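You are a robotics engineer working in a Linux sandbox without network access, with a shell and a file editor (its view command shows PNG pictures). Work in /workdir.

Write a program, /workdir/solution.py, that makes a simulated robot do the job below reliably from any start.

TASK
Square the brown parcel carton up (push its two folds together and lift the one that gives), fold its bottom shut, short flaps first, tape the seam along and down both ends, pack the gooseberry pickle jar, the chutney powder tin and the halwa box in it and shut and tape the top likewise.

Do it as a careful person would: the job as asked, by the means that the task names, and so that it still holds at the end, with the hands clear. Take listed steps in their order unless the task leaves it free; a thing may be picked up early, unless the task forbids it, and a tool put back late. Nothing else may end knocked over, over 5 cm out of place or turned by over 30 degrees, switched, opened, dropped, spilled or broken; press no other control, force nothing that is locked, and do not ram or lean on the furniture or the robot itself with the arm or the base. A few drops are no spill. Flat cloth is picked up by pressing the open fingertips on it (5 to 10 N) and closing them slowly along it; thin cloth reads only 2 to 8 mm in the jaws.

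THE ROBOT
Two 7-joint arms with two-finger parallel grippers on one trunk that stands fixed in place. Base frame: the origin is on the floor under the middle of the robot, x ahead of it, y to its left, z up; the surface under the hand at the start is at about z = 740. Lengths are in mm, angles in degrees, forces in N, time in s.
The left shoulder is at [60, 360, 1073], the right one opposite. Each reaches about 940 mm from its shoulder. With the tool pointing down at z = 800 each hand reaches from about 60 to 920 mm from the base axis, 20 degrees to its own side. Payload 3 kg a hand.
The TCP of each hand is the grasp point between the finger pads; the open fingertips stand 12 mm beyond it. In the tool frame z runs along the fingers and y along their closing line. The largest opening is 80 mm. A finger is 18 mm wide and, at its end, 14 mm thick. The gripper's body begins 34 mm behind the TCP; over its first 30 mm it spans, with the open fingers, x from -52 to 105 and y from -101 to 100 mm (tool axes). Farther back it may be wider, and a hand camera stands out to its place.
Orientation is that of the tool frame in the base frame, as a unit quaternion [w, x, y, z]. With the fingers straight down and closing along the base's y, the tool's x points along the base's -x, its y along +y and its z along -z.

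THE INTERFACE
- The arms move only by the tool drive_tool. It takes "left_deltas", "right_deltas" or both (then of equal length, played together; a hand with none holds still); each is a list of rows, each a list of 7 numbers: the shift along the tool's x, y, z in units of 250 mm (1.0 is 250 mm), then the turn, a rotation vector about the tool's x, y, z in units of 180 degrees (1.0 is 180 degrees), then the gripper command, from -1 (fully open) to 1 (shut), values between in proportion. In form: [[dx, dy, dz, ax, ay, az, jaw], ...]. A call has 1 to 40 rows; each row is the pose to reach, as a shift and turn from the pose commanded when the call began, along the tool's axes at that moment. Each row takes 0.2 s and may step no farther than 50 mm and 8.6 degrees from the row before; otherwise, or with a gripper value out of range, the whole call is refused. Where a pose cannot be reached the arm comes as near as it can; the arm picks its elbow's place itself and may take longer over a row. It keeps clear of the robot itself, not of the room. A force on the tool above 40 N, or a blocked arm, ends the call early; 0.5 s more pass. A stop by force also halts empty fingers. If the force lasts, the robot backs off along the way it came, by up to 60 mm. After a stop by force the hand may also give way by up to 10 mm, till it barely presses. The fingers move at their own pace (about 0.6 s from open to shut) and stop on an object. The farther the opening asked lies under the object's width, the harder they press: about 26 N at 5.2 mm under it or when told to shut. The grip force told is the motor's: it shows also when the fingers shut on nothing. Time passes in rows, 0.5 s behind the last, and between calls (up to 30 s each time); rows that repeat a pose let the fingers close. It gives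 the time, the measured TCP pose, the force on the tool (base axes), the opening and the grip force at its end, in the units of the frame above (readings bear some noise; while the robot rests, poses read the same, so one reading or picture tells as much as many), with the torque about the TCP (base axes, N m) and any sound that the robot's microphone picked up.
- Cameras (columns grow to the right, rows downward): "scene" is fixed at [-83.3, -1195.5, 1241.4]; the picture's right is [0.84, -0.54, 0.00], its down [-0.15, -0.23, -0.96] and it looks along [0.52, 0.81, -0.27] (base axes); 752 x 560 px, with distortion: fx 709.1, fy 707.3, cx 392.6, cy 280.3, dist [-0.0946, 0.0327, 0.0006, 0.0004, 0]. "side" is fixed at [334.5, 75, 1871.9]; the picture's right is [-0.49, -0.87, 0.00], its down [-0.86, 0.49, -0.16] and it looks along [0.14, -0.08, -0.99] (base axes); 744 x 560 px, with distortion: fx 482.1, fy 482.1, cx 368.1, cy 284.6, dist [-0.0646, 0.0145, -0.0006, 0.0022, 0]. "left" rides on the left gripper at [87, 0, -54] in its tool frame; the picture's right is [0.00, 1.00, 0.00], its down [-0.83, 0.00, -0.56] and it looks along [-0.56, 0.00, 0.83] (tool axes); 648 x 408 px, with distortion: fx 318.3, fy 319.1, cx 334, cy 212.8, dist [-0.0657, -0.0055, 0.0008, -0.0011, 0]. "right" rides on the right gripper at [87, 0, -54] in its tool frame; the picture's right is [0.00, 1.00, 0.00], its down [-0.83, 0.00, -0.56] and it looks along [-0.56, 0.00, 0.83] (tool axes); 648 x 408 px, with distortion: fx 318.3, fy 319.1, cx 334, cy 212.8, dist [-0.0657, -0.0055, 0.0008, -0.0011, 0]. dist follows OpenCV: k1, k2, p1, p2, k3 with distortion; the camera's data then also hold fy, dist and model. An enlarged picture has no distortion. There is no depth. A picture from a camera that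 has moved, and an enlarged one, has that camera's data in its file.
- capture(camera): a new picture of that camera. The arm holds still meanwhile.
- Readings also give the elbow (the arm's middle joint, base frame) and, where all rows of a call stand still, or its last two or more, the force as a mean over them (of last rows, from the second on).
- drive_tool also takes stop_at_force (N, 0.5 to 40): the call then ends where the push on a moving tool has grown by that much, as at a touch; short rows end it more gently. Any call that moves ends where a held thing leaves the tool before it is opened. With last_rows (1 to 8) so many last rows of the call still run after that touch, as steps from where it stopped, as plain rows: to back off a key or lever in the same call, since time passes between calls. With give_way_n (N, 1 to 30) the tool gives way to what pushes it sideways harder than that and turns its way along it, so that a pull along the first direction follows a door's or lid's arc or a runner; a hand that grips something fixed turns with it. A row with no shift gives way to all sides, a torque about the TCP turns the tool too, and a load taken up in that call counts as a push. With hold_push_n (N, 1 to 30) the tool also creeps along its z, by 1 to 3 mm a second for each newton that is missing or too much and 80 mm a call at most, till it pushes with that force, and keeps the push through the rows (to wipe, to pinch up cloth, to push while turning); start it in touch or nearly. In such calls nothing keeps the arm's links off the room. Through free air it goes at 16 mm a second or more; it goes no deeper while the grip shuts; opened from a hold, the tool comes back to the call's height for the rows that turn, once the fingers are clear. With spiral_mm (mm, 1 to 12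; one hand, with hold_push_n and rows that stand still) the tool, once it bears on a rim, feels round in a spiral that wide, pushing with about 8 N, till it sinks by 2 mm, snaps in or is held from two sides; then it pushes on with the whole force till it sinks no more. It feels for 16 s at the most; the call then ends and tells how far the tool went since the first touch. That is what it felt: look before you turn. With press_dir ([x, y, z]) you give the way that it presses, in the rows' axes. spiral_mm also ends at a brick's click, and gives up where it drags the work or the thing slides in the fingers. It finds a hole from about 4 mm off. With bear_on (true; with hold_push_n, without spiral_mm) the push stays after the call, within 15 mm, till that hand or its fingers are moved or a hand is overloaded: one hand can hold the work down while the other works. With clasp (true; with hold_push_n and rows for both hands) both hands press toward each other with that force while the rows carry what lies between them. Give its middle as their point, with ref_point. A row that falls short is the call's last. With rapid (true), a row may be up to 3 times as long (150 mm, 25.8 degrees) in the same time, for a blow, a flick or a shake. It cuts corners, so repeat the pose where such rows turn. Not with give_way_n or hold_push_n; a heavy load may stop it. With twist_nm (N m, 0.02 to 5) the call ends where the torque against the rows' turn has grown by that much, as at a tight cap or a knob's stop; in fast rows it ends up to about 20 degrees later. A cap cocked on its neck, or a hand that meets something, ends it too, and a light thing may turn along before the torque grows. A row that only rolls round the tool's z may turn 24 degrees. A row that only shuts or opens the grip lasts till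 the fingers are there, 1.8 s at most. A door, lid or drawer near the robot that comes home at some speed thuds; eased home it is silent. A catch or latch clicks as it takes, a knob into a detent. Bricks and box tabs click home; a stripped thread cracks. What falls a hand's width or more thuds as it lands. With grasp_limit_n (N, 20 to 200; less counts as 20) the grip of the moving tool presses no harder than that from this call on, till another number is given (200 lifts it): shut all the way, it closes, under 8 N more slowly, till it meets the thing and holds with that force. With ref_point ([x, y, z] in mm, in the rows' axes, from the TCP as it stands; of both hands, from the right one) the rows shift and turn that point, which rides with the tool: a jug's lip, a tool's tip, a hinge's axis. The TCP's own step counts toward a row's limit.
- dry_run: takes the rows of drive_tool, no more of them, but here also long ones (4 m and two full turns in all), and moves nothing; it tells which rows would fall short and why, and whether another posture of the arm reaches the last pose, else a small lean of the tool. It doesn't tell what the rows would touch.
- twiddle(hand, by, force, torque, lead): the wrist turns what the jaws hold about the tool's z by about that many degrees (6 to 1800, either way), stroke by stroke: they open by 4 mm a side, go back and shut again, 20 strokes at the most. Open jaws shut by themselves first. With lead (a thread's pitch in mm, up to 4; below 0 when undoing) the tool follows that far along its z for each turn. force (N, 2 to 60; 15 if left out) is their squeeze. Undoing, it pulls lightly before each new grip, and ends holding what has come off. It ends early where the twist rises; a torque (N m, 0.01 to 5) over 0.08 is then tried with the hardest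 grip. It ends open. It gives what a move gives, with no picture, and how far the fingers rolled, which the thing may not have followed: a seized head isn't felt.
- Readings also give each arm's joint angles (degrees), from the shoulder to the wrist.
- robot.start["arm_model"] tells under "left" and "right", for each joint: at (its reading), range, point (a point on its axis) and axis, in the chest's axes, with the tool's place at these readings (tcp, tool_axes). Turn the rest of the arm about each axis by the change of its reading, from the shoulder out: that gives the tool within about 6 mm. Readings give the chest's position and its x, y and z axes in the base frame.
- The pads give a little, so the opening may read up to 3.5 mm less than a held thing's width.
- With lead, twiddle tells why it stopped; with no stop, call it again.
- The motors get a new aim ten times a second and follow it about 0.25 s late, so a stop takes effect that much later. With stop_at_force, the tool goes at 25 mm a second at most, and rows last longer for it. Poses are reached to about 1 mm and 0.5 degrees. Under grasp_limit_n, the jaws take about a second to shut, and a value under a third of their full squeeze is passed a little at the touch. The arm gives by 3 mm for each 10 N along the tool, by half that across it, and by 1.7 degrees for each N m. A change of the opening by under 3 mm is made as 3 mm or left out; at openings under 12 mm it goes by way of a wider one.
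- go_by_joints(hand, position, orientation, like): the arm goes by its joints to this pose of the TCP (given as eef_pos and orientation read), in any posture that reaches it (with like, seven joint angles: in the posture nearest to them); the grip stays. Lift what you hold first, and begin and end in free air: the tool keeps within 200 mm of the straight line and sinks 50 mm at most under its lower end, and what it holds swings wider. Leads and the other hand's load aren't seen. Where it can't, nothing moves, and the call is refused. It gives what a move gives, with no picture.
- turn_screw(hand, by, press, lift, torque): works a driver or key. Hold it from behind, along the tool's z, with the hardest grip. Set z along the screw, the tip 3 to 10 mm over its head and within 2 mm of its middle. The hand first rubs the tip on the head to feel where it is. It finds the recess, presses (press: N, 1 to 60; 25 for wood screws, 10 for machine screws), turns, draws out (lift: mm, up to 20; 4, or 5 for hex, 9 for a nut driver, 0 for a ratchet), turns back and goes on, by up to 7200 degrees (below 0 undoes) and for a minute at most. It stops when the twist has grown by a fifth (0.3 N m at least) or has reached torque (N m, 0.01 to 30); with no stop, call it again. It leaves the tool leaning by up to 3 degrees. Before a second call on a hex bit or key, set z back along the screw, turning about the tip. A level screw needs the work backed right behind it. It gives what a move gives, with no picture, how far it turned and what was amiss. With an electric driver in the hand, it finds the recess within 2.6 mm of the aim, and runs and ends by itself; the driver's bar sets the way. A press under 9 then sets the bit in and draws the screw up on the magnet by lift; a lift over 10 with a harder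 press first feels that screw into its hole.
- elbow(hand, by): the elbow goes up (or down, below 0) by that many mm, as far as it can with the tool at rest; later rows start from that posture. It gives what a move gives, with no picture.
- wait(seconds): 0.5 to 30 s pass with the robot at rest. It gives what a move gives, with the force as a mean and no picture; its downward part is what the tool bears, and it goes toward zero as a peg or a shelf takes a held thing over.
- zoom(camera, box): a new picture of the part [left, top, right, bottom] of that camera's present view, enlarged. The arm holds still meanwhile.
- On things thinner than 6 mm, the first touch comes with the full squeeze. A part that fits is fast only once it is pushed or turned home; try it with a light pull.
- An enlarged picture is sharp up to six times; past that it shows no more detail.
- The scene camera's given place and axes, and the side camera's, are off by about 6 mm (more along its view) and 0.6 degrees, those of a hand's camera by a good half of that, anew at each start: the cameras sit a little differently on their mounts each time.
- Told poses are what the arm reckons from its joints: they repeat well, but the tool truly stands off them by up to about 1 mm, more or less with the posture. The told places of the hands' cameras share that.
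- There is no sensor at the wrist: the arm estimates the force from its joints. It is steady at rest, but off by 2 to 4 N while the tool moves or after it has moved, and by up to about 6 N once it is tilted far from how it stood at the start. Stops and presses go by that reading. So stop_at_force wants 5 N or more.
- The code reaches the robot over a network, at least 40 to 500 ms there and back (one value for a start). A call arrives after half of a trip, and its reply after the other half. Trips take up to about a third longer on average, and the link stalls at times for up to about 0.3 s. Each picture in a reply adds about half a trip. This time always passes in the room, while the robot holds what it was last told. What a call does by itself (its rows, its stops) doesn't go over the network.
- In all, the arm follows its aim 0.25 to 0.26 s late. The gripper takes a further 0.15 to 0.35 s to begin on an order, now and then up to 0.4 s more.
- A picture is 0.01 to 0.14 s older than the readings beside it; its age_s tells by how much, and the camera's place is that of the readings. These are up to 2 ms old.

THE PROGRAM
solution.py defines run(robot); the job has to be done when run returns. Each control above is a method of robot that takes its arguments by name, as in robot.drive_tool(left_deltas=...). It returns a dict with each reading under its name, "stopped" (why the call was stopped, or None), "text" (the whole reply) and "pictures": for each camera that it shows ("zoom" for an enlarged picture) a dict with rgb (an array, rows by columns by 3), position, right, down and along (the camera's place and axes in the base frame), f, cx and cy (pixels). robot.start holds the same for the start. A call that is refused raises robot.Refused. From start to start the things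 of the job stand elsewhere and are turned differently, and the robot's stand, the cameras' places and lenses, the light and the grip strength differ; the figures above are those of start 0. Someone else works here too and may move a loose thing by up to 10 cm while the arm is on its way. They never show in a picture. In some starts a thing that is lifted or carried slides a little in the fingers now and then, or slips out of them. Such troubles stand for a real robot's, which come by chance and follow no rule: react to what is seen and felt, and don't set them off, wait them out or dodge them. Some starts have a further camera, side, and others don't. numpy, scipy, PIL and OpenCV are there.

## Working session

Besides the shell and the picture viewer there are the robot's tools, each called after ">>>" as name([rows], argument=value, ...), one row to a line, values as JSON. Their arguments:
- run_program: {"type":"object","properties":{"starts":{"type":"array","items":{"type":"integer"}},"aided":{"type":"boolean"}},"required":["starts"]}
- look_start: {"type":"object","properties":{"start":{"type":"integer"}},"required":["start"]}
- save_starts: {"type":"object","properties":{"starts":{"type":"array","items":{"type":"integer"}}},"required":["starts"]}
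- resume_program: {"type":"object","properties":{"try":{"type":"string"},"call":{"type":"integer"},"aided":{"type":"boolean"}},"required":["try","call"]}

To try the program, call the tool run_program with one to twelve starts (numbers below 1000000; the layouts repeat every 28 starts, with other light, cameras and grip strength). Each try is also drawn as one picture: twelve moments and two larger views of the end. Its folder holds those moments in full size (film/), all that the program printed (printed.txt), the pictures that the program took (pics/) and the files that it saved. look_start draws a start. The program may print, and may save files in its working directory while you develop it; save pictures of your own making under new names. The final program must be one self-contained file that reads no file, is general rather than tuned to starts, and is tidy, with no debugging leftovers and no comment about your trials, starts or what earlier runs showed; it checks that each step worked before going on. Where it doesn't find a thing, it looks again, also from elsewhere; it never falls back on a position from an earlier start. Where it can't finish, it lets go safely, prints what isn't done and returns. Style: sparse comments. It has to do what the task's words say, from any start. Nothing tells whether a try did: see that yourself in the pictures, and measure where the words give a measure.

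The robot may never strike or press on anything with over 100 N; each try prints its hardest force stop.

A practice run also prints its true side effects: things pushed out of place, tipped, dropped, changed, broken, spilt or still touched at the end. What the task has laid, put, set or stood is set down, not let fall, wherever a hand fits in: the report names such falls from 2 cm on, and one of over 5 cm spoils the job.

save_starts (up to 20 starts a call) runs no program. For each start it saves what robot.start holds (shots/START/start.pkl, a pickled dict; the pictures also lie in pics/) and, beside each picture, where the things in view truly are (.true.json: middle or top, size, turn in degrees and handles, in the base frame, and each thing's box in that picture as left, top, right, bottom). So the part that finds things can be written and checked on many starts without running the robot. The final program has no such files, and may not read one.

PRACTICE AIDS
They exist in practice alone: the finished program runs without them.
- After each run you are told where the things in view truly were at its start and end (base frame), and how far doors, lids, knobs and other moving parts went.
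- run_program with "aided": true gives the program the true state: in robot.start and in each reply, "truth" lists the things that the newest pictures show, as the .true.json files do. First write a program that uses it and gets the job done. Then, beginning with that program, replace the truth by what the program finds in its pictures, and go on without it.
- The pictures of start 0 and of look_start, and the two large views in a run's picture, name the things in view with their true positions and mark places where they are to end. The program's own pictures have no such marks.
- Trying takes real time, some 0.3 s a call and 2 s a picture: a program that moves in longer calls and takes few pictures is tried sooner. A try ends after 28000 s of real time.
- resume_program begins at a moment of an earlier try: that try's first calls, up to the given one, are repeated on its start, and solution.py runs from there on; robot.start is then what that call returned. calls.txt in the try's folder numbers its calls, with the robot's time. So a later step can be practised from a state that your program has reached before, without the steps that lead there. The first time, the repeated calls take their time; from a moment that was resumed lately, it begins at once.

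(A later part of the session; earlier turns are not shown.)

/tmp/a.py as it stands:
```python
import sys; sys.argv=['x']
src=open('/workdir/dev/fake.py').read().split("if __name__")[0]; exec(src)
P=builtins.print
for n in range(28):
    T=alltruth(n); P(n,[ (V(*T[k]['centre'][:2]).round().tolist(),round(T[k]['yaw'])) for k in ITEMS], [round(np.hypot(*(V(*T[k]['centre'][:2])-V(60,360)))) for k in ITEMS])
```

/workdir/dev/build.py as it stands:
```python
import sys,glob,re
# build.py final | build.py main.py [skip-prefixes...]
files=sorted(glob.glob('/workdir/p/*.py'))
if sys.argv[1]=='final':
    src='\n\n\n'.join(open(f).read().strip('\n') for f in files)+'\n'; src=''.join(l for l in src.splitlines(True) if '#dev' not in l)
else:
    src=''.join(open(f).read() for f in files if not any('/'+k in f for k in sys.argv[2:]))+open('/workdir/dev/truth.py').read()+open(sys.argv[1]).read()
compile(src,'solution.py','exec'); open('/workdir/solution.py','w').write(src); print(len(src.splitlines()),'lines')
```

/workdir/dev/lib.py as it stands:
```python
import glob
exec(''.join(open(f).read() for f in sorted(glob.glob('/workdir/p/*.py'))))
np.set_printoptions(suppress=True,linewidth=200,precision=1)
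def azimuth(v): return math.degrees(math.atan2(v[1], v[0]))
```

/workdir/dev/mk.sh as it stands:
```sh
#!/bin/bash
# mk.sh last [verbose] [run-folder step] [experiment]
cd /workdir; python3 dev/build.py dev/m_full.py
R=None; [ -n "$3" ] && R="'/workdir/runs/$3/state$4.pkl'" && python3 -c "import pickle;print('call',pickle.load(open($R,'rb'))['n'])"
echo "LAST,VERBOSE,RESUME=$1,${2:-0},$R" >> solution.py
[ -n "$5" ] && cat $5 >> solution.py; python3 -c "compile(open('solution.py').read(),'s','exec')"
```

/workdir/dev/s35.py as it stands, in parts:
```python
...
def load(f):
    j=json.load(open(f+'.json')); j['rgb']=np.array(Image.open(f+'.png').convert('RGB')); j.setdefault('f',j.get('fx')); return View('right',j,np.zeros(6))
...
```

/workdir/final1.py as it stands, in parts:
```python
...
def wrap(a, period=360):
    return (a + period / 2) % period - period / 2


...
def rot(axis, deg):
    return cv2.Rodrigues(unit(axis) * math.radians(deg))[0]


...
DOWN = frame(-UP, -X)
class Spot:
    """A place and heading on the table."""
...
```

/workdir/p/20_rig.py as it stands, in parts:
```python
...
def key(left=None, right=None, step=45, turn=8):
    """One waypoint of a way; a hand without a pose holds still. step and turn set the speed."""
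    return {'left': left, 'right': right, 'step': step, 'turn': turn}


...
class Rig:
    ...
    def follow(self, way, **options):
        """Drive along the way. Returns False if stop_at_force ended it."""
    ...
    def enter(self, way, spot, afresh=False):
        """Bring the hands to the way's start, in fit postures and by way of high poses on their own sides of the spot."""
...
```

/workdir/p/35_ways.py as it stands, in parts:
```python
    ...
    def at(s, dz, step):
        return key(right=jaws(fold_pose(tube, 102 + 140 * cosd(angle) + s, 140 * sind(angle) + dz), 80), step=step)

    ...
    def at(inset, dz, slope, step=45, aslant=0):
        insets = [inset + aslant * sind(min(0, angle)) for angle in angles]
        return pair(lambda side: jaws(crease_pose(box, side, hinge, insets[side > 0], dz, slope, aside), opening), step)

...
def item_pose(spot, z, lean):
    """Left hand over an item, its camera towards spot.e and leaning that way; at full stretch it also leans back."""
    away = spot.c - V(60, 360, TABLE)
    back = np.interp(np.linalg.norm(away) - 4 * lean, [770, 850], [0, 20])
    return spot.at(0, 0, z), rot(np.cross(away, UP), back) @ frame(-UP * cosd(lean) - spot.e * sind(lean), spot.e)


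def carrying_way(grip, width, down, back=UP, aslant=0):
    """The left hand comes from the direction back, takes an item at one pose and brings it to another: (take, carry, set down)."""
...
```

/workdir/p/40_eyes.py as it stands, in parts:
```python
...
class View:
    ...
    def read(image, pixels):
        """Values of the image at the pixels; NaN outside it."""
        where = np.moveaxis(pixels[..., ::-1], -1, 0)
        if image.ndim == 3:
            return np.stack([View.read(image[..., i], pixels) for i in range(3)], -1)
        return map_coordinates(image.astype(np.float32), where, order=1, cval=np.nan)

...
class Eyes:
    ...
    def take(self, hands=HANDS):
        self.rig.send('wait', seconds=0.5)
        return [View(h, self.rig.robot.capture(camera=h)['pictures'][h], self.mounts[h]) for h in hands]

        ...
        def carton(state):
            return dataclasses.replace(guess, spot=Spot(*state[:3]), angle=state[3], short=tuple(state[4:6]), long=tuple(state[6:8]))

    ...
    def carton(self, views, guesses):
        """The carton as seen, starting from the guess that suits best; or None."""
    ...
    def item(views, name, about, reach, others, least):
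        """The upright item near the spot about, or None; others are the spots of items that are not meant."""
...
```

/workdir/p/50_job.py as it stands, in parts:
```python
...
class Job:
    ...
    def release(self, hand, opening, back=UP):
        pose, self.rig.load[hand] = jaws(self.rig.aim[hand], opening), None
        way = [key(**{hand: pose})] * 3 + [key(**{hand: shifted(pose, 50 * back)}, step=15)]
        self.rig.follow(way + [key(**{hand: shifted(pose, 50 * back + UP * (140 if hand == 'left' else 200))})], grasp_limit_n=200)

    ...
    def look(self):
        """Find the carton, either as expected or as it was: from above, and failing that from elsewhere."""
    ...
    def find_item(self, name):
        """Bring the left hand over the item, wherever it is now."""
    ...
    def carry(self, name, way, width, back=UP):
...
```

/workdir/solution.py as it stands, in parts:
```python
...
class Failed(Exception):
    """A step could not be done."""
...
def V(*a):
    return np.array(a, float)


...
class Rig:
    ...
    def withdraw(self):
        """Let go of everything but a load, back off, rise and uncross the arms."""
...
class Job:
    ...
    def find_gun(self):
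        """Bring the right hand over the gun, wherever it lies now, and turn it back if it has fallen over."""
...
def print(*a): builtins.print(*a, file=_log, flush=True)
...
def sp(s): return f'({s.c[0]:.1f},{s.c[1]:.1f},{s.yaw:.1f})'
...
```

```bash
cd /workdir && cat > dev/x_tip.py <<'E'

def gpeek(job,tag,cams=('scene',)):
    px=job.rig.robot; px.fresh={}
    for c in cams: px.capture(camera=c)
    x=px.fresh.get('blue tape gun'); o=''
    if x: o=f"c{V(*x['centre'])} yaw{x['yaw']} tilt{x.get('tilt')}"
    print(f"  #{px.n} {tag} {o}")
def experiment(self):
    self.parking=self.gun; print('home',sp(self.gun)); self.rig.withdraw(); gpeek(self,'before'); self.find_gun(); gpeek(self,'found')
    raise Failed('end of experiment')
_r=Job.right_gun
def rg(self,*a): print('RIGHT',a[1],sp(self.gun)); _r(self,*a); gpeek(self,'righted')
Job.push_open=experiment; Job.right_gun=rg
NOTES=0; import warnings; warnings.simplefilter('ignore')
E
dev/mk.sh 1 1 116_start130 1 dev/x_tip.py; cp solution.py /tmp/a.py;  dev/mk.sh 1 1 116_start125 1 dev/x_tip.py; cp solution.py /tmp/b.py; cp /tmp/a.py solution.py
```

```text
2114 lines
call 17
2114 lines
call 17
```

>>> resume_program(try="116_start130", call=48, aided=true)

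```text
start 130: the program ran to its end; ended at 147 s after 33 calls; force stops 0; side effects: none; picture: runs/117_start130/film.png
truly, at the start (base frame, mm): brown parcel carton middle [540.0, -110.0, 742.0], turned -90.0 degrees; gooseberry pickle jar middle [552.0, 243.0, 782.0], turned -125.0 degrees; brown parcel carton inside top [495.0, -110.0, 813.0], turned -90.0 degrees; chutney powder tin middle [626.0, 192.0, 783.0], turned -125.0 degrees; halwa box middle [700.0, 141.0, 778.0], turned -125.0 degrees; brown parcel carton back top flap middle [626.0, -250.0, 751.0], turned to 0.0 degrees (shut 90.0, open 0.0); brown parcel carton back wall middle [540.0, -250.0, 751.0], turned to 178.0 degrees (shut 90.0, open 0.0); brown parcel carton front top flap middle [626.0, -110.0, 742.0], turned to 0.0 degrees (shut 90.0, open 0.0); brown parcel carton back bottom flap middle [454.0, -250.0, 751.0], turned to 0.0 degrees (shut 90.0, open 0.0); brown parcel carton left top flap middle [622.0, -80.0, 748.0], turned to 0.0 degrees (shut 90.0, open 0.0); food board middle [626.0, 192.0, 744.0], turned -125.0 degrees; brown parcel carton right bottom flap middle [458.0, -280.0, 744.0], turned to -0.0 degrees (shut 90.0, open 0.0); brown parcel carton left wall middle [540.0, -80.0, 748.0], turned to 2.0 degrees (shut 90.0, open 0.0); blue tape gun middle [570.0, -480.0, 769.0], turned 10.0 degrees; brown parcel carton front bottom flap middle [454.0, -110.0, 742.0], turned to 0.0 degrees (shut 90.0, open 0.0); brown parcel carton left bottom flap middle [458.0, -80.0, 748.0], turned to 0.0 degrees (shut 90.0, open 0.0)
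truly, at the end (base frame, mm): brown parcel carton middle [540.0, -110.0, 742.0], turned -90.0 degrees; gooseberry pickle jar middle [552.0, 243.0, 782.0], turned -125.0 degrees; brown parcel carton inside top [495.0, -110.0, 813.0], turned -90.0 degrees; chutney powder tin middle [626.0, 192.0, 783.0], turned -125.0 degrees; halwa box middle [700.0, 141.0, 778.0], turned -125.0 degrees; blue tape gun middle [545.0, -480.0, 769.0], turned -1.0 degrees; brown parcel carton right bottom flap middle [458.0, -280.0, 744.0], turned to -0.0 degrees (shut 90.0, open 0.0); brown parcel carton right wall middle [540.0, -280.0, 744.0], turned to 2.0 degrees (shut 90.0, open 0.0); brown parcel carton back bottom flap middle [454.0, -250.0, 751.0], turned to 0.0 degrees (shut 90.0, open 0.0); brown parcel carton back wall middle [540.0, -250.0, 751.0], turned to 178.0 degrees (shut 90.0, open 0.0); brown parcel carton right top flap middle [622.0, -280.0, 744.0], turned to -0.0 degrees (shut 90.0, open 0.0); brown parcel carton back top flap middle [626.0, -250.0, 751.0], turned to 0.0 degrees (shut 90.0, open 0.0); carton leaflet middle [891.0, -480.0, 873.0], turned -102.0 degrees
truly, parts that move: brown parcel carton back top flap turns from 90 (shut) to 0 (open) degrees: 0 at the start, 0 to 0 on the way, 0 at the end; brown parcel carton back wall turns from 90 (shut) to 0 (open) degrees: 178 at the start, 178 to 178 on the way, 178 at the end; brown parcel carton front top flap turns from 90 (shut) to 0 (open) degrees: 0 at the start, 0 to 0 on the way, 0 at the end; brown parcel carton back bottom flap turns from 90 (shut) to 0 (open) degrees: 0 at the start, 0 to 0 on the way, 0 at the end; brown parcel carton left top flap turns from 90 (shut) to 0 (open) degrees: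 0 at the start, 0 to 0 on the way, 0 at the end; brown parcel carton right bottom flap turns from 90 (shut) to 0 (open) degrees: -0 at the start, -0 to -0 on the way, -0 at the end; brown parcel carton left wall turns from 90 (shut) to 0 (open) degrees: 2 at the start, 2 to 2 on the way, 2 at the end; brown parcel carton front bottom flap turns from 90 (shut) to 0 (open) degrees: 0 at the start, 0 to 0 on the way, 0 at the end
```

```bash
cd /workdir && grep -v "^gun \|fit \|^item" runs/117*/log.txt | cut -c1-170 | head -60; cp /tmp/b.py solution.py
```

```text
== 1 push the carton open #17 t0 real0
home (569.4,-479.8,8.1)
   #18 t86 drive  6 L[-0.6 -1.3 -0.8] 80 R[-0.8  0.3  0.2] 74  
   #19 t87 drive  1 L[-0.5 -1.1 -0.8] 80 R[-0.6  0.5  0.1] 74  
  #20 before c[ 466. -537.  787.] yaw10.0 tilt90
   #22 t90 drive  6 L[ 0.2 -0.4  0.6] 80 R[-0.7 -0.3 -0.2] 60  
  #24 gun None None [466.0, -537.0, 787.0]
   #26 t96 drive  14 L[-0.2 -0.8 -0.6] 80 R[2.1 1.1 0.6] 60  
   #31 t101 drive  5 L[ 0.3 -1.9 -0.4] 80 R[ 0.2 -0.3  0.5] 60  
  #34 gun None None [466.0, -537.0, 787.0]
edge [1.0, 0.91]
RIGHT (45, 62) (507.4,-530.2,8.4)
   #36 t115 drive  29 L[ 0.4 -0.5  0.6] 80 R[ 0.2 -0.3  0.4] 80  
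   #37 t117 drive  4 L[ 1.  -0.6 -0.7] 80 R[ 1.4 -0.2 -0.4] 80  
   #38 t121 drive  13 L[ 0.9 -0.5 -0.5] 80 R[0.1 0.7 1. ] 80  
   #39 t123 drive  1 L[ 1.  -0.4 -0.5] 80 R[-1.1  1.   3.7] 55  
   #40 t129 drive  25 L[-0.7 -2.2  0.8] 80 R[-0.7  1.4 -4. ] 54  
   #41 t135 drive  12 L[ 0.   0.2 -0.5] 80 R[ 0.2 -0.3 -0.3] 80  
   #42 MOVED blue tape  by[ 79.  57. -18.] to[ 545. -480.  769.] [740.0, 798.0]
  #42 righted c[ 545. -480.  769.] yaw-1.0 tilt0
   #43 dry right hand would fall short: row 1, 2, 3, 4, 5, 6, 7, 8, 9, 10, 11, 12, 13, 14, 15, 16, 17, 18, 19, 20, 21, 22, 23, 24, 25, 26 (row 1: joint 7 at its end (1 is
   #44 t140 go_by right 0 L[ 0.5  0.  -0.2] 80 R[-0.1  1.6  0.4] 80   q[ 17.  -5. -41. 133.  18.  71.  19.]
   #45 t142 go_by right 0 L[-0.9 -1.   0.6] 80 R[ 0.5 -0.1  0.2] 80   q[  2. -19. -20. 135.  -7.  63. -22.]
   #47 t144 drive  5 L[-0.3 -1.9  0.7] 80 R[-0.4 -0.5  1.1] 60  
  #49 gun ('(545.1,-482.0,-1.3)', False) (0.1,-2.0,-0.3) [545.0, -480.0, 769.0]
  #50 found c[ 545. -480.  769.] yaw-1.0 tilt0
Traceback (most recent call last):
  File "solution.py", line 2077, in run
    print(f'== {i} {name} #{px.n} t{px.t:.0f} real{time.time()-t0:.0f}'); job.perform(step,test)
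                                                                          ~~~~~~~~~~~^^^^^^^^^^^
  File "solution.py", line 1588, in perform
    self.attempt(action)
    ~~~~~~~~~~~~^^^^^^^^
  File "solution.py", line 1595, in attempt
    action()
    ~~~~~~^^
  File "solution.py", line 2125, in experiment
    raise Failed('end of experiment')
<run_path>.Failed: end of experiment

== end #50 t145 real68
```

>>> resume_program(try="116_start125", call=88, aided=true)

```text
start 125: the program ran to its end; ended at 191 s after 34 calls; force stops 0; side effects: none; picture: runs/118_start125/film.png
truly, at the start (base frame, mm): brown parcel carton middle [657.0, -117.0, 742.0], turned -63.0 degrees; gooseberry pickle jar middle [521.0, 119.0, 782.0], turned -59.0 degrees; brown parcel carton inside top [617.0, -137.0, 813.0], turned -63.0 degrees; chutney powder tin middle [598.0, 165.0, 783.0], turned -59.0 degrees; halwa box middle [675.0, 211.0, 778.0], turned -59.0 degrees; brown parcel carton left bottom flap middle [570.0, -127.0, 748.0], turned to 0.0 degrees (shut 90.0, open 0.0); brown parcel carton front bottom flap middle [580.0, -156.0, 742.0], turned to 0.0 degrees (shut 90.0, open 0.0); brown parcel carton back bottom flap middle [643.0, -281.0, 751.0], turned to 0.0 degrees (shut 90.0, open 0.0); food board middle [598.0, 165.0, 744.0], turned -59.0 degrees; brown parcel carton left wall middle [643.0, -90.0, 748.0], turned to 2.0 degrees (shut 90.0, open 0.0); brown parcel carton right bottom flap middle [660.0, -306.0, 744.0], turned to -0.0 degrees (shut 90.0, open 0.0); brown parcel carton back wall middle [720.0, -242.0, 751.0], turned to 178.0 degrees (shut 90.0, open 0.0); brown parcel carton left top flap middle [717.0, -53.0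, 748.0], turned to 0.0 degrees (shut 90.0, open 0.0); brown parcel carton front top flap middle [734.0, -79.0, 742.0], turned to 0.0 degrees (shut 90.0, open 0.0); blue tape gun middle [655.0, -458.0, 769.0], turned 7.0 degrees; brown parcel carton back top flap middle [797.0, -204.0, 751.0], turned to 0.0 degrees (shut 90.0, open 0.0)
truly, at the end (base frame, mm): brown parcel carton middle [664.0, -72.0, 742.0], turned -64.0 degrees; gooseberry pickle jar middle [521.0, 119.0, 782.0], turned -59.0 degrees; brown parcel carton inside top [624.0, -91.0, 813.0], turned -64.0 degrees; chutney powder tin middle [598.0, 165.0, 783.0], turned -59.0 degrees; halwa box middle [675.0, 211.0, 778.0], turned -59.0 degrees; blue tape gun middle [675.0, -484.0, 769.0], turned 44.0 degrees; carton leaflet middle [975.0, -516.0, 873.0], turned -99.0 degrees; brown parcel carton right bottom flap middle [665.0, -260.0, 744.0], turned to -0.0 degrees (shut 90.0, open 0.0); brown parcel carton back bottom flap middle [649.0, -235.0, 751.0], turned to 0.0 degrees (shut 90.0, open 0.0); brown parcel carton right wall middle [739.0, -224.0, 744.0], turned to 2.0 degrees (shut 90.0, open 0.0); brown parcel carton back wall middle [726.0, -197.0, 751.0], turned to 178.0 degrees (shut 90.0, open 0.0)
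truly, parts that move: brown parcel carton left bottom flap turns from 90 (shut) to 0 (open) degrees: 0 at the start, 0 to 0 on the way, 0 at the end; brown parcel carton front bottom flap turns from 90 (shut) to 0 (open) degrees: 0 at the start, 0 to 0 on the way, -0 at the end; brown parcel carton back bottom flap turns from 90 (shut) to 0 (open) degrees: 0 at the start, 0 to 0 on the way, 0 at the end; brown parcel carton left wall turns from 90 (shut) to 0 (open) degrees: 2 at the start, 2 to 2 on the way, 2 at the end; brown parcel carton right bottom flap turns from 90 (shut) to 0 (open) degrees: -0 at the start, -0 to -0 on the way, -0 at the end; brown parcel carton back wall turns from 90 (shut) to 0 (open) degrees: 178 at the start, 178 to 178 on the way, 178 at the end; brown parcel carton left top flap turns from 90 (shut) to 0 (open) degrees: 0 at the start, 0 to 0 on the way, 0 at the end; brown parcel carton front top flap turns from 90 (shut) to 0 (open) degrees: 0 at the start, 0 to 0 on the way, -0 at the end
```

```bash
cd /workdir && grep -v "^gun \|fit \|^item" runs/118*/log.txt | cut -c1-170 | head -60
```

```text
== 1 push the carton open #17 t0 real0
home (653.2,-457.0,5.2)
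   #18 t146 drive  4 L[-1.   2.3 -1.4] 80 R[1.  0.3 0.7] 80  
   #19 t147 drive  1 L[-0.9  2.2 -1.2] 80 R[1.  0.3 0.6] 80  
  #20 before c[ 586. -498.  817.] yaw-26.0 tilt90
   #22 t151 drive  15 L[ 1.3  1.5 -0.8] 80 R[ 1.9 -0.6  0.8] 60  
  #24 gun None None [586.0, -498.0, 817.0]
   #26 t155 drive  9 L[ 0.3  0.7 -0.1] 80 R[0.  2.1 1.3] 60  
   #31 t158 drive  5 L[-1.6  1.1 -1. ] 80 R[0.7 0.4 0.4] 60  
  #34 gun None None [586.0, -498.0, 817.0]
edge [0.61, 0.77]
RIGHT (45, 62) (614.0,-509.9,334.8)
   #36 t167 drive  9 L[ 0.   1.1 -2.5] 80 R[-0.9 -0.6 -0.3] 80  
   #37 t168 drive  4 L[-0.1  1.3 -1.4] 80 R[ 1.1 -0.2  1.7] 80  
   #38 t172 drive  13 L[-0.8  1.1 -0.7] 80 R[ 1.7 -0.2  1.8] 80  
   #39 t174 drive  1 L[-0.8  1.  -0.6] 80 R[ 2.3 -0.3  0.5] 54  
   #40 t179 drive  25 L[ 0.1  0.4 -2.5] 80 R[-0.2  1.  -4.8] 54  
   #41 t183 drive  12 L[ 1.4  1.7 -1.8] 80 R[ 2.6  2.6 -0.5] 80  
   #42 MOVED blue tape  by[ 89.  14. -48.] to[ 675. -484.  769.] [740.0, 798.0]
  #42 righted c[ 675. -484.  769.] yaw44.0 tilt0
   #44 t186 drive  11 L[-0.7  1.6 -1.9] 80 R[-0.8 -1.   2.4] 60  
  #46 gun ('(673.9,-484.3,42.8)', False) (-0.9,0.5,-1.2) [675.0, -484.0, 769.0]
   #48 t190 drive  10 L[-0.9  0.  -2.5] 80 R[-0.8  0.2  0.5] 60  
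  #50 gun ('(675.4,-484.8,43.8)', False) (-0.3,-0.9,-0.2) [675.0, -484.0, 769.0]
  #51 found c[ 675. -484.  769.] yaw44.0 tilt0
Traceback (most recent call last):
  File "solution.py", line 2077, in run
    print(f'== {i} {name} #{px.n} t{px.t:.0f} real{time.time()-t0:.0f}'); job.perform(step,test)
                                                                          ~~~~~~~~~~~^^^^^^^^^^^
  File "solution.py", line 1588, in perform
    self.attempt(action)
    ~~~~~~~~~~~~^^^^^^^^
  File "solution.py", line 1595, in attempt
    action()
    ~~~~~~^^
  File "solution.py", line 2125, in experiment
    raise Failed('end of experiment')
<run_path>.Failed: end of experiment

== end #51 t191 real51
```

```bash
cd /workdir && export OMP_NUM_THREADS=1 && grep -H "MOVED halwa" runs/*/log.txt | grep -v "807.0\]" | awk -F'to' '{print}' | cut -c1-130 | tail -30; ls runs | wc -l; du -sh runs; df -h . | tail -1
```

```text
runs/088_start30/log.txt:   #235 MOVED halwa box by[-185. -358.   -1.] to[ 543. -171.  777.] [747.0, 808.0]
runs/097_start57/log.txt:   #199 MOVED halwa box by[-136. -293.    3.] to[ 462. -107.  781.] [749.0, 812.0]
runs/097_start62/log.txt:   #78 MOVED halwa box by[-4. 15.  0.] to[440.  67. 778.] [748.0, 808.0]
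runs/097_start68/log.txt:   #482 MOVED halwa box by[-208.  -89.  -47.] to[ 232. -261.  730.] [678.0, 782.0]
runs/097_start77/log.txt:   #191 MOVED halwa box by[  27. -234.    2.] to[479. 107. 780.] [740.0, 820.0]
runs/097_start77/log.txt:   #230 MOVED halwa box by[  17. -222.    5.] to[ 496. -115.  785.] [743.0, 827.0]
runs/097_start77/log.txt:   #344 MOVED halwa box by[-127.   54.    0.] to[369. -61. 785.] [743.0, 827.0]
runs/103_start80/log.txt:   #177 MOVED halwa box by[  -9. -221.   -2.] to[ 557. -128.  776.] [744.0, 808.0]
runs/103_start80/log.txt:   #185 MOVED halwa box by[17. 10.  0.] to[ 574. -118.  776.] [744.0, 808.0]
runs/106_start101/log.txt:   #186 MOVED halwa box by[ -29. -277.   12.] to[ 517. -148.  790.] [760.0, 820.0]
runs/111_start117/log.txt:   #187 MOVED halwa box by[ -28. -261.   -2.] to[ 587. -114.  776.] [744.0, 808.0]
172
8.4G	runs
/dev/vda        252G   11G   72G  13% /
```

```bash
cd /workdir && python3 - <<'E'
import glob,re,collections
for f in sorted(glob.glob('runs/*/log.txt')+glob.glob('runs/*/printed.txt'),key=lambda f:int(f.split('/')[1].split('_')[0])):
    n=int(f.split('/')[1].split('_')[0])
    if n<85: continue
    t=open(f).read()
    if 'left the tool' in t and (f.endswith('log.txt') or n==112):
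        step='';o=[]
        for l in t.split('\n'):
            if l.startswith('== '): step=l[3:22]
            if 'Interrupted' in l and 'left the tool' in l: o.append(step+'|'+l[13:50])
        print(f.split('/')[1],o)
E
```

```text
088_start36 ['11 pack the goosebe|stopped in row 4 (left hand): the hel', '11 pack the goosebe|stopped in row 5 (left hand): the hel', '12 pack the chutney|stopped in row 5 (left hand): the hel']
097_start60 ['11 pack the goosebe|stopped in row 5 (left hand): the hel']
097_start77 ['10 pack the halwa b|stopped in row 19 (left hand): the he', '15 tape the top #29|stopped in row 8 (right hand): the he']
097_start61 ['6 tape the bottom #|stopped in row 7 (right hand): the he']
097_start56 ['15 tape the top #25|stopped in row 11 (right hand): the h']
105_start101 ['10 pack the halwa b|stopped in row 5 (left hand): the hel', '12 pack the chutney|stopped in row 8 (left hand): the hel']
106_start101 ['10 pack the halwa b|stopped in row 4 (left hand): the hel', '12 pack the chutney|stopped in row 8 (left hand): the hel']
107_start107 ['15 tape the top #23|stopped in row 11 (right hand): the h']
107_start101 ['6 tape the bottom #|stopped in row 4 (right hand): the he']
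108_start101 []
111_start116 ['6 tape the bottom #|stopped in row 10 (right hand): the h']
112_start124 ['|stopped in row 9 (right hand): the he', '|stopped in row 7 (left hand): the hel']
112_start127 ['|stopped in row 9 (right hand): the he', '|stopped in row 13 (right hand): the h']
112_start123 ['|stopped in row 5 (left hand): the hel']
112_start125 ['|stopped in row 15 (right hand): the h']
114_start125 ['1 push the carton o|stopped in row 30 (right hand): the h']
```

```bash
cd /workdir && cat > dev/x_halwa.py <<'E'

def hpeek(job,tag,cams=('scene',)):
    px=job.rig.robot; px.fresh={}
    for c in cams: px.capture(camera=c)
    x=px.fresh.get(HALWA); o=''
    if x: o=f"c{V(*x['centre'])} yaw{x['yaw']} tilt{x.get('tilt')}"
    print(f"  #{px.n} {tag} {o}")
def experiment(self):
    rig=self.rig; item=self.find_item(HALWA)
    yaw=min((item.spot.yaw,item.spot.yaw+180),key=lambda y:abs(wrap(y-180))); sp0=Spot(*item.spot.c[:2],yaw)
    g=item_pose(sp0,item.top-7,0); take,carry,_=carrying_way(g,40,g)
    goal=Spot(*self.carton.spot.c[:2]+V(-20,170),yaw); R=rot(goal.e,-62)@g[1] if goal.e[0]>0 else rot(goal.e,62)@g[1]
    drop=[key((goal.at(0,0,200),g[1])),key((goal.at(0,0,200),R)),key((goal.at(0,0,95),R),step=15)]
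    rig.enter(take+carry[:3]+drop,self.carton.spot); rig.follow(take[1:],grasp_limit_n=20); rig.follow(carry[:3]+drop); self.release('left',80); hpeek(self,'dropped')
    self.look()
    for aside in (-45,45):
        for h in (150,330):
            rig.enter([key((goal.c+V(-h/4,aside,70+h),DOWN,80))],self.carton.spot); self.eyes.take(['left'])
    raise Failed('end of experiment')
Job.push_open=experiment
NOTES=0; import warnings; warnings.simplefilter('ignore')
E
dev/mk.sh 1 0 "" "" dev/x_halwa.py
```

```text
2114 lines
```

>>> run_program(starts=[125,130], aided=true)

```text
start 125: the program ran to its end; ended at 68 s after 51 calls; force stops 0; side effects: parcel halwa was dropped, not set down; halwa box was let fall 5 cm into its place; picture: runs/119_start125/film.png
truly, at the start (base frame, mm): brown parcel carton middle [657.0, -117.0, 742.0], turned -63.0 degrees; gooseberry pickle jar middle [521.0, 119.0, 782.0], turned -59.0 degrees; brown parcel carton inside top [617.0, -137.0, 813.0], turned -63.0 degrees; chutney powder tin middle [598.0, 165.0, 783.0], turned -59.0 degrees; halwa box middle [675.0, 211.0, 778.0], turned -59.0 degrees; brown parcel carton left bottom flap middle [570.0, -127.0, 748.0], turned to 0.0 degrees (shut 90.0, open 0.0); brown parcel carton front bottom flap middle [580.0, -156.0, 742.0], turned to 0.0 degrees (shut 90.0, open 0.0); brown parcel carton back bottom flap middle [643.0, -281.0, 751.0], turned to 0.0 degrees (shut 90.0, open 0.0); food board middle [598.0, 165.0, 744.0], turned -59.0 degrees; brown parcel carton left wall middle [643.0, -90.0, 748.0], turned to 2.0 degrees (shut 90.0, open 0.0); brown parcel carton right bottom flap middle [660.0, -306.0, 744.0], turned to -0.0 degrees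 (shut 90.0, open 0.0); brown parcel carton back wall middle [720.0, -242.0, 751.0], turned to 178.0 degrees (shut 90.0, open 0.0); brown parcel carton left top flap middle [717.0, -53.0, 748.0], turned to 0.0 degrees (shut 90.0, open 0.0); brown parcel carton front top flap middle [734.0, -79.0, 742.0], turned to 0.0 degrees (shut 90.0, open 0.0); blue tape gun middle [655.0, -458.0, 769.0], turned 7.0 degrees; brown parcel carton back top flap middle [797.0, -204.0, 751.0], turned to 0.0 degrees (shut 90.0, open 0.0)
truly, at the end (base frame, mm): brown parcel carton middle [657.0, -117.0, 742.0], turned -63.0 degrees; gooseberry pickle jar middle [521.0, 119.0, 782.0], turned -59.0 degrees; brown parcel carton inside top [617.0, -137.0, 813.0], turned -63.0 degrees; chutney powder tin middle [598.0, 165.0, 783.0], turned -59.0 degrees; halwa box middle [568.0, 13.0, 760.0], turned -60.0 degrees; food board middle [598.0, 165.0, 744.0], turned -59.0 degrees; brown parcel carton left wall middle [643.0, -90.0, 748.0], turned to 2.0 degrees (shut 90.0, open 0.0)
truly, parts that move: brown parcel carton left bottom flap turns from 90 (shut) to 0 (open) degrees: 0 at the start, 0 to 0 on the way, 0 at the end; brown parcel carton front bottom flap turns from 90 (shut) to 0 (open) degrees: 0 at the start, 0 to 0 on the way, 0 at the end; brown parcel carton back bottom flap turns from 90 (shut) to 0 (open) degrees: 0 at the start, 0 to 0 on the way, 0 at the end; brown parcel carton left wall turns from 90 (shut) to 0 (open) degrees: 2 at the start, 2 to 2 on the way, 2 at the end; brown parcel carton right bottom flap turns from 90 (shut) to 0 (open) degrees: -0 at the start, -0 to -0 on the way, -0 at the end; brown parcel carton back wall turns from 90 (shut) to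 0 (open) degrees: 178 at the start, 178 to 178 on the way, 178 at the end; brown parcel carton left top flap turns from 90 (shut) to 0 (open) degrees: 0 at the start, 0 to 0 on the way, 0 at the end; brown parcel carton front top flap turns from 90 (shut) to 0 (open) degrees: 0 at the start, 0 to 0 on the way, 0 at the end

start 130: the program ran to its end; ended at 128 s after 87 calls; force stops 0; side effects: parcel halwa was dropped, not set down; halwa box was let fall 9 cm into its place; picture: runs/119_start130/film.png
truly, at the start (base frame, mm): brown parcel carton middle [540.0, -110.0, 742.0], turned -90.0 degrees; gooseberry pickle jar middle [552.0, 243.0, 782.0], turned -125.0 degrees; brown parcel carton inside top [495.0, -110.0, 813.0], turned -90.0 degrees; chutney powder tin middle [626.0, 192.0, 783.0], turned -125.0 degrees; halwa box middle [700.0, 141.0, 778.0], turned -125.0 degrees; brown parcel carton back top flap middle [626.0, -250.0, 751.0], turned to 0.0 degrees (shut 90.0, open 0.0); brown parcel carton back wall middle [540.0, -250.0, 751.0], turned to 178.0 degrees (shut 90.0, open 0.0); brown parcel carton front top flap middle [626.0, -110.0, 742.0], turned to 0.0 degrees (shut 90.0, open 0.0); brown parcel carton back bottom flap middle [454.0, -250.0, 751.0], turned to 0.0 degrees (shut 90.0, open 0.0); brown parcel carton left top flap middle [622.0, -80.0, 748.0], turned to 0.0 degrees (shut 90.0, open 0.0); food board middle [626.0, 192.0, 744.0], turned -125.0 degrees; brown parcel carton right bottom flap middle [458.0, -280.0, 744.0], turned to -0.0 degrees (shut 90.0, open 0.0); brown parcel carton left wall middle [540.0, -80.0, 748.0], turned to 2.0 degrees (shut 90.0, open 0.0); blue tape gun middle [570.0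, -480.0, 769.0], turned 10.0 degrees; brown parcel carton front bottom flap middle [454.0, -110.0, 742.0], turned to 0.0 degrees (shut 90.0, open 0.0); brown parcel carton left bottom flap middle [458.0, -80.0, 748.0], turned to 0.0 degrees (shut 90.0, open 0.0)
truly, at the end (base frame, mm): brown parcel carton middle [540.0, -111.0, 742.0], turned -90.0 degrees; gooseberry pickle jar middle [552.0, 243.0, 782.0], turned -125.0 degrees; brown parcel carton inside top [496.0, -111.0, 813.0], turned -90.0 degrees; chutney powder tin middle [626.0, 192.0, 783.0], turned -125.0 degrees; halwa box middle [578.0, 31.0, 764.0], turned -118.0 degrees; food board middle [626.0, 192.0, 744.0], turned -125.0 degrees; brown parcel carton left wall middle [540.0, -80.0, 748.0], turned to 2.0 degrees (shut 90.0, open 0.0); brown parcel carton left bottom flap middle [458.0, -80.0, 748.0], turned to 0.0 degrees (shut 90.0, open 0.0)
truly, parts that move: brown parcel carton back top flap turns from 90 (shut) to 0 (open) degrees: 0 at the start, 0 to 0 on the way, 0 at the end; brown parcel carton back wall turns from 90 (shut) to 0 (open) degrees: 178 at the start, 178 to 178 on the way, 178 at the end; brown parcel carton front top flap turns from 90 (shut) to 0 (open) degrees: 0 at the start, 0 to 0 on the way, 0 at the end; brown parcel carton back bottom flap turns from 90 (shut) to 0 (open) degrees: 0 at the start, 0 to 0 on the way, 0 at the end; brown parcel carton left top flap turns from 90 (shut) to 0 (open) degrees: 0 at the start, 0 to 0 on the way, 0 at the end; brown parcel carton right bottom flap turns from 90 (shut) to 0 (open) degrees: -0 at the start, -0 to -0 on the way, -0 at the end; brown parcel carton left wall turns from 90 (shut) to 0 (open) degrees: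 2 at the start, 2 to 2 on the way, 2 at the end; brown parcel carton front bottom flap turns from 90 (shut) to 0 (open) degrees: 0 at the start, 0 to 0 on the way, 0 at the end
```

```bash
cd /workdir && for f in runs/119*/log.txt; do grep -v "^gun \|fit \|^item\|go_by\|dry" $f | cut -c1-170 | sed -n 6,16p; done; python3 - <<'E'
exec(open('/workdir/dev/lib.py').read())
import pickle
from PIL import Image
M=Image.new('RGB',(1296,408*2))
for j,d in enumerate(('119_start125','119_start130')):
    S=[x for x in pickle.load(open('runs/'+d+'/shots2.pkl','rb')) if x['hand']=='left'][-4:]
    for i,s in enumerate(S[:1]+S[3:]): M.paste(Image.fromarray(s['pic']['rgb']),(648*i,408*j)); print(s['n'],s['truth'].get(HALWA))
M.save('view/a.png')
E
```

```text
  work (570.0,-140.0,227.0)
== 1 push the carton open #17 t20 real25
  #24 halwa ('(672.8,209.7,120.4)', np.int64(68)) ('(0.0,-2.6,179.4)', 68.0)
   #30 MOVED halwa box by[-107. -198.  -18.] to[568.  13. 760.] [740.0, 780.0]
  #30 dropped c[568.  13. 760.] yaw-60.0 tilt90
Traceback (most recent call last):
  File "solution.py", line 2077, in run
    print(f'== {i} {name} #{px.n} t{px.t:.0f} real{time.time()-t0:.0f}'); job.perform(step,test)
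                                                                          ~~~~~~~~~~~^^^^^^^^^^^
  File "solution.py", line 1588, in perform
    self.attempt(action)
== 1 push the carton open #17 t23 real27
  #24 halwa ('(699.1,141.3,55.5)', np.int64(68)) ('(0.3,-0.9,-179.5)', 68.0)
Interrupted: a pose is out of reach
   #44 MOVED halwa box by[-122. -110.  -14.] to[578.  31. 764.] [740.0, 788.0]
  #52 halwa None None
  #59 halwa None None
  #66 halwa None None
  #73 halwa None None
  #80 halwa None None
  #87 halwa None None
39 {'name': 'halwa box', 'centre': [568.0, 13.0, 760.0], 'size': [80.0, 40.0, 60.0], 'yaw': -60.0, 'tilt': 90, 'foot_top_z': [740.0, 780.0]}
51 {'name': 'halwa box', 'centre': [568.0, 13.0, 760.0], 'size': [80.0, 40.0, 60.0], 'yaw': -60.0, 'tilt': 90, 'foot_top_z': [740.0, 780.0]}
77 {'name': 'halwa box', 'centre': [578.0, 31.0, 764.0], 'size': [80.0, 40.0, 60.0], 'yaw': -118.0, 'tilt': 88, 'foot_top_z': [740.0, 788.0]}
87 {'name': 'halwa box', 'centre': [578.0, 31.0, 764.0], 'size': [80.0, 40.0, 60.0], 'yaw': -118.0, 'tilt': 88, 'foot_top_z': [740.0, 788.0]}
```

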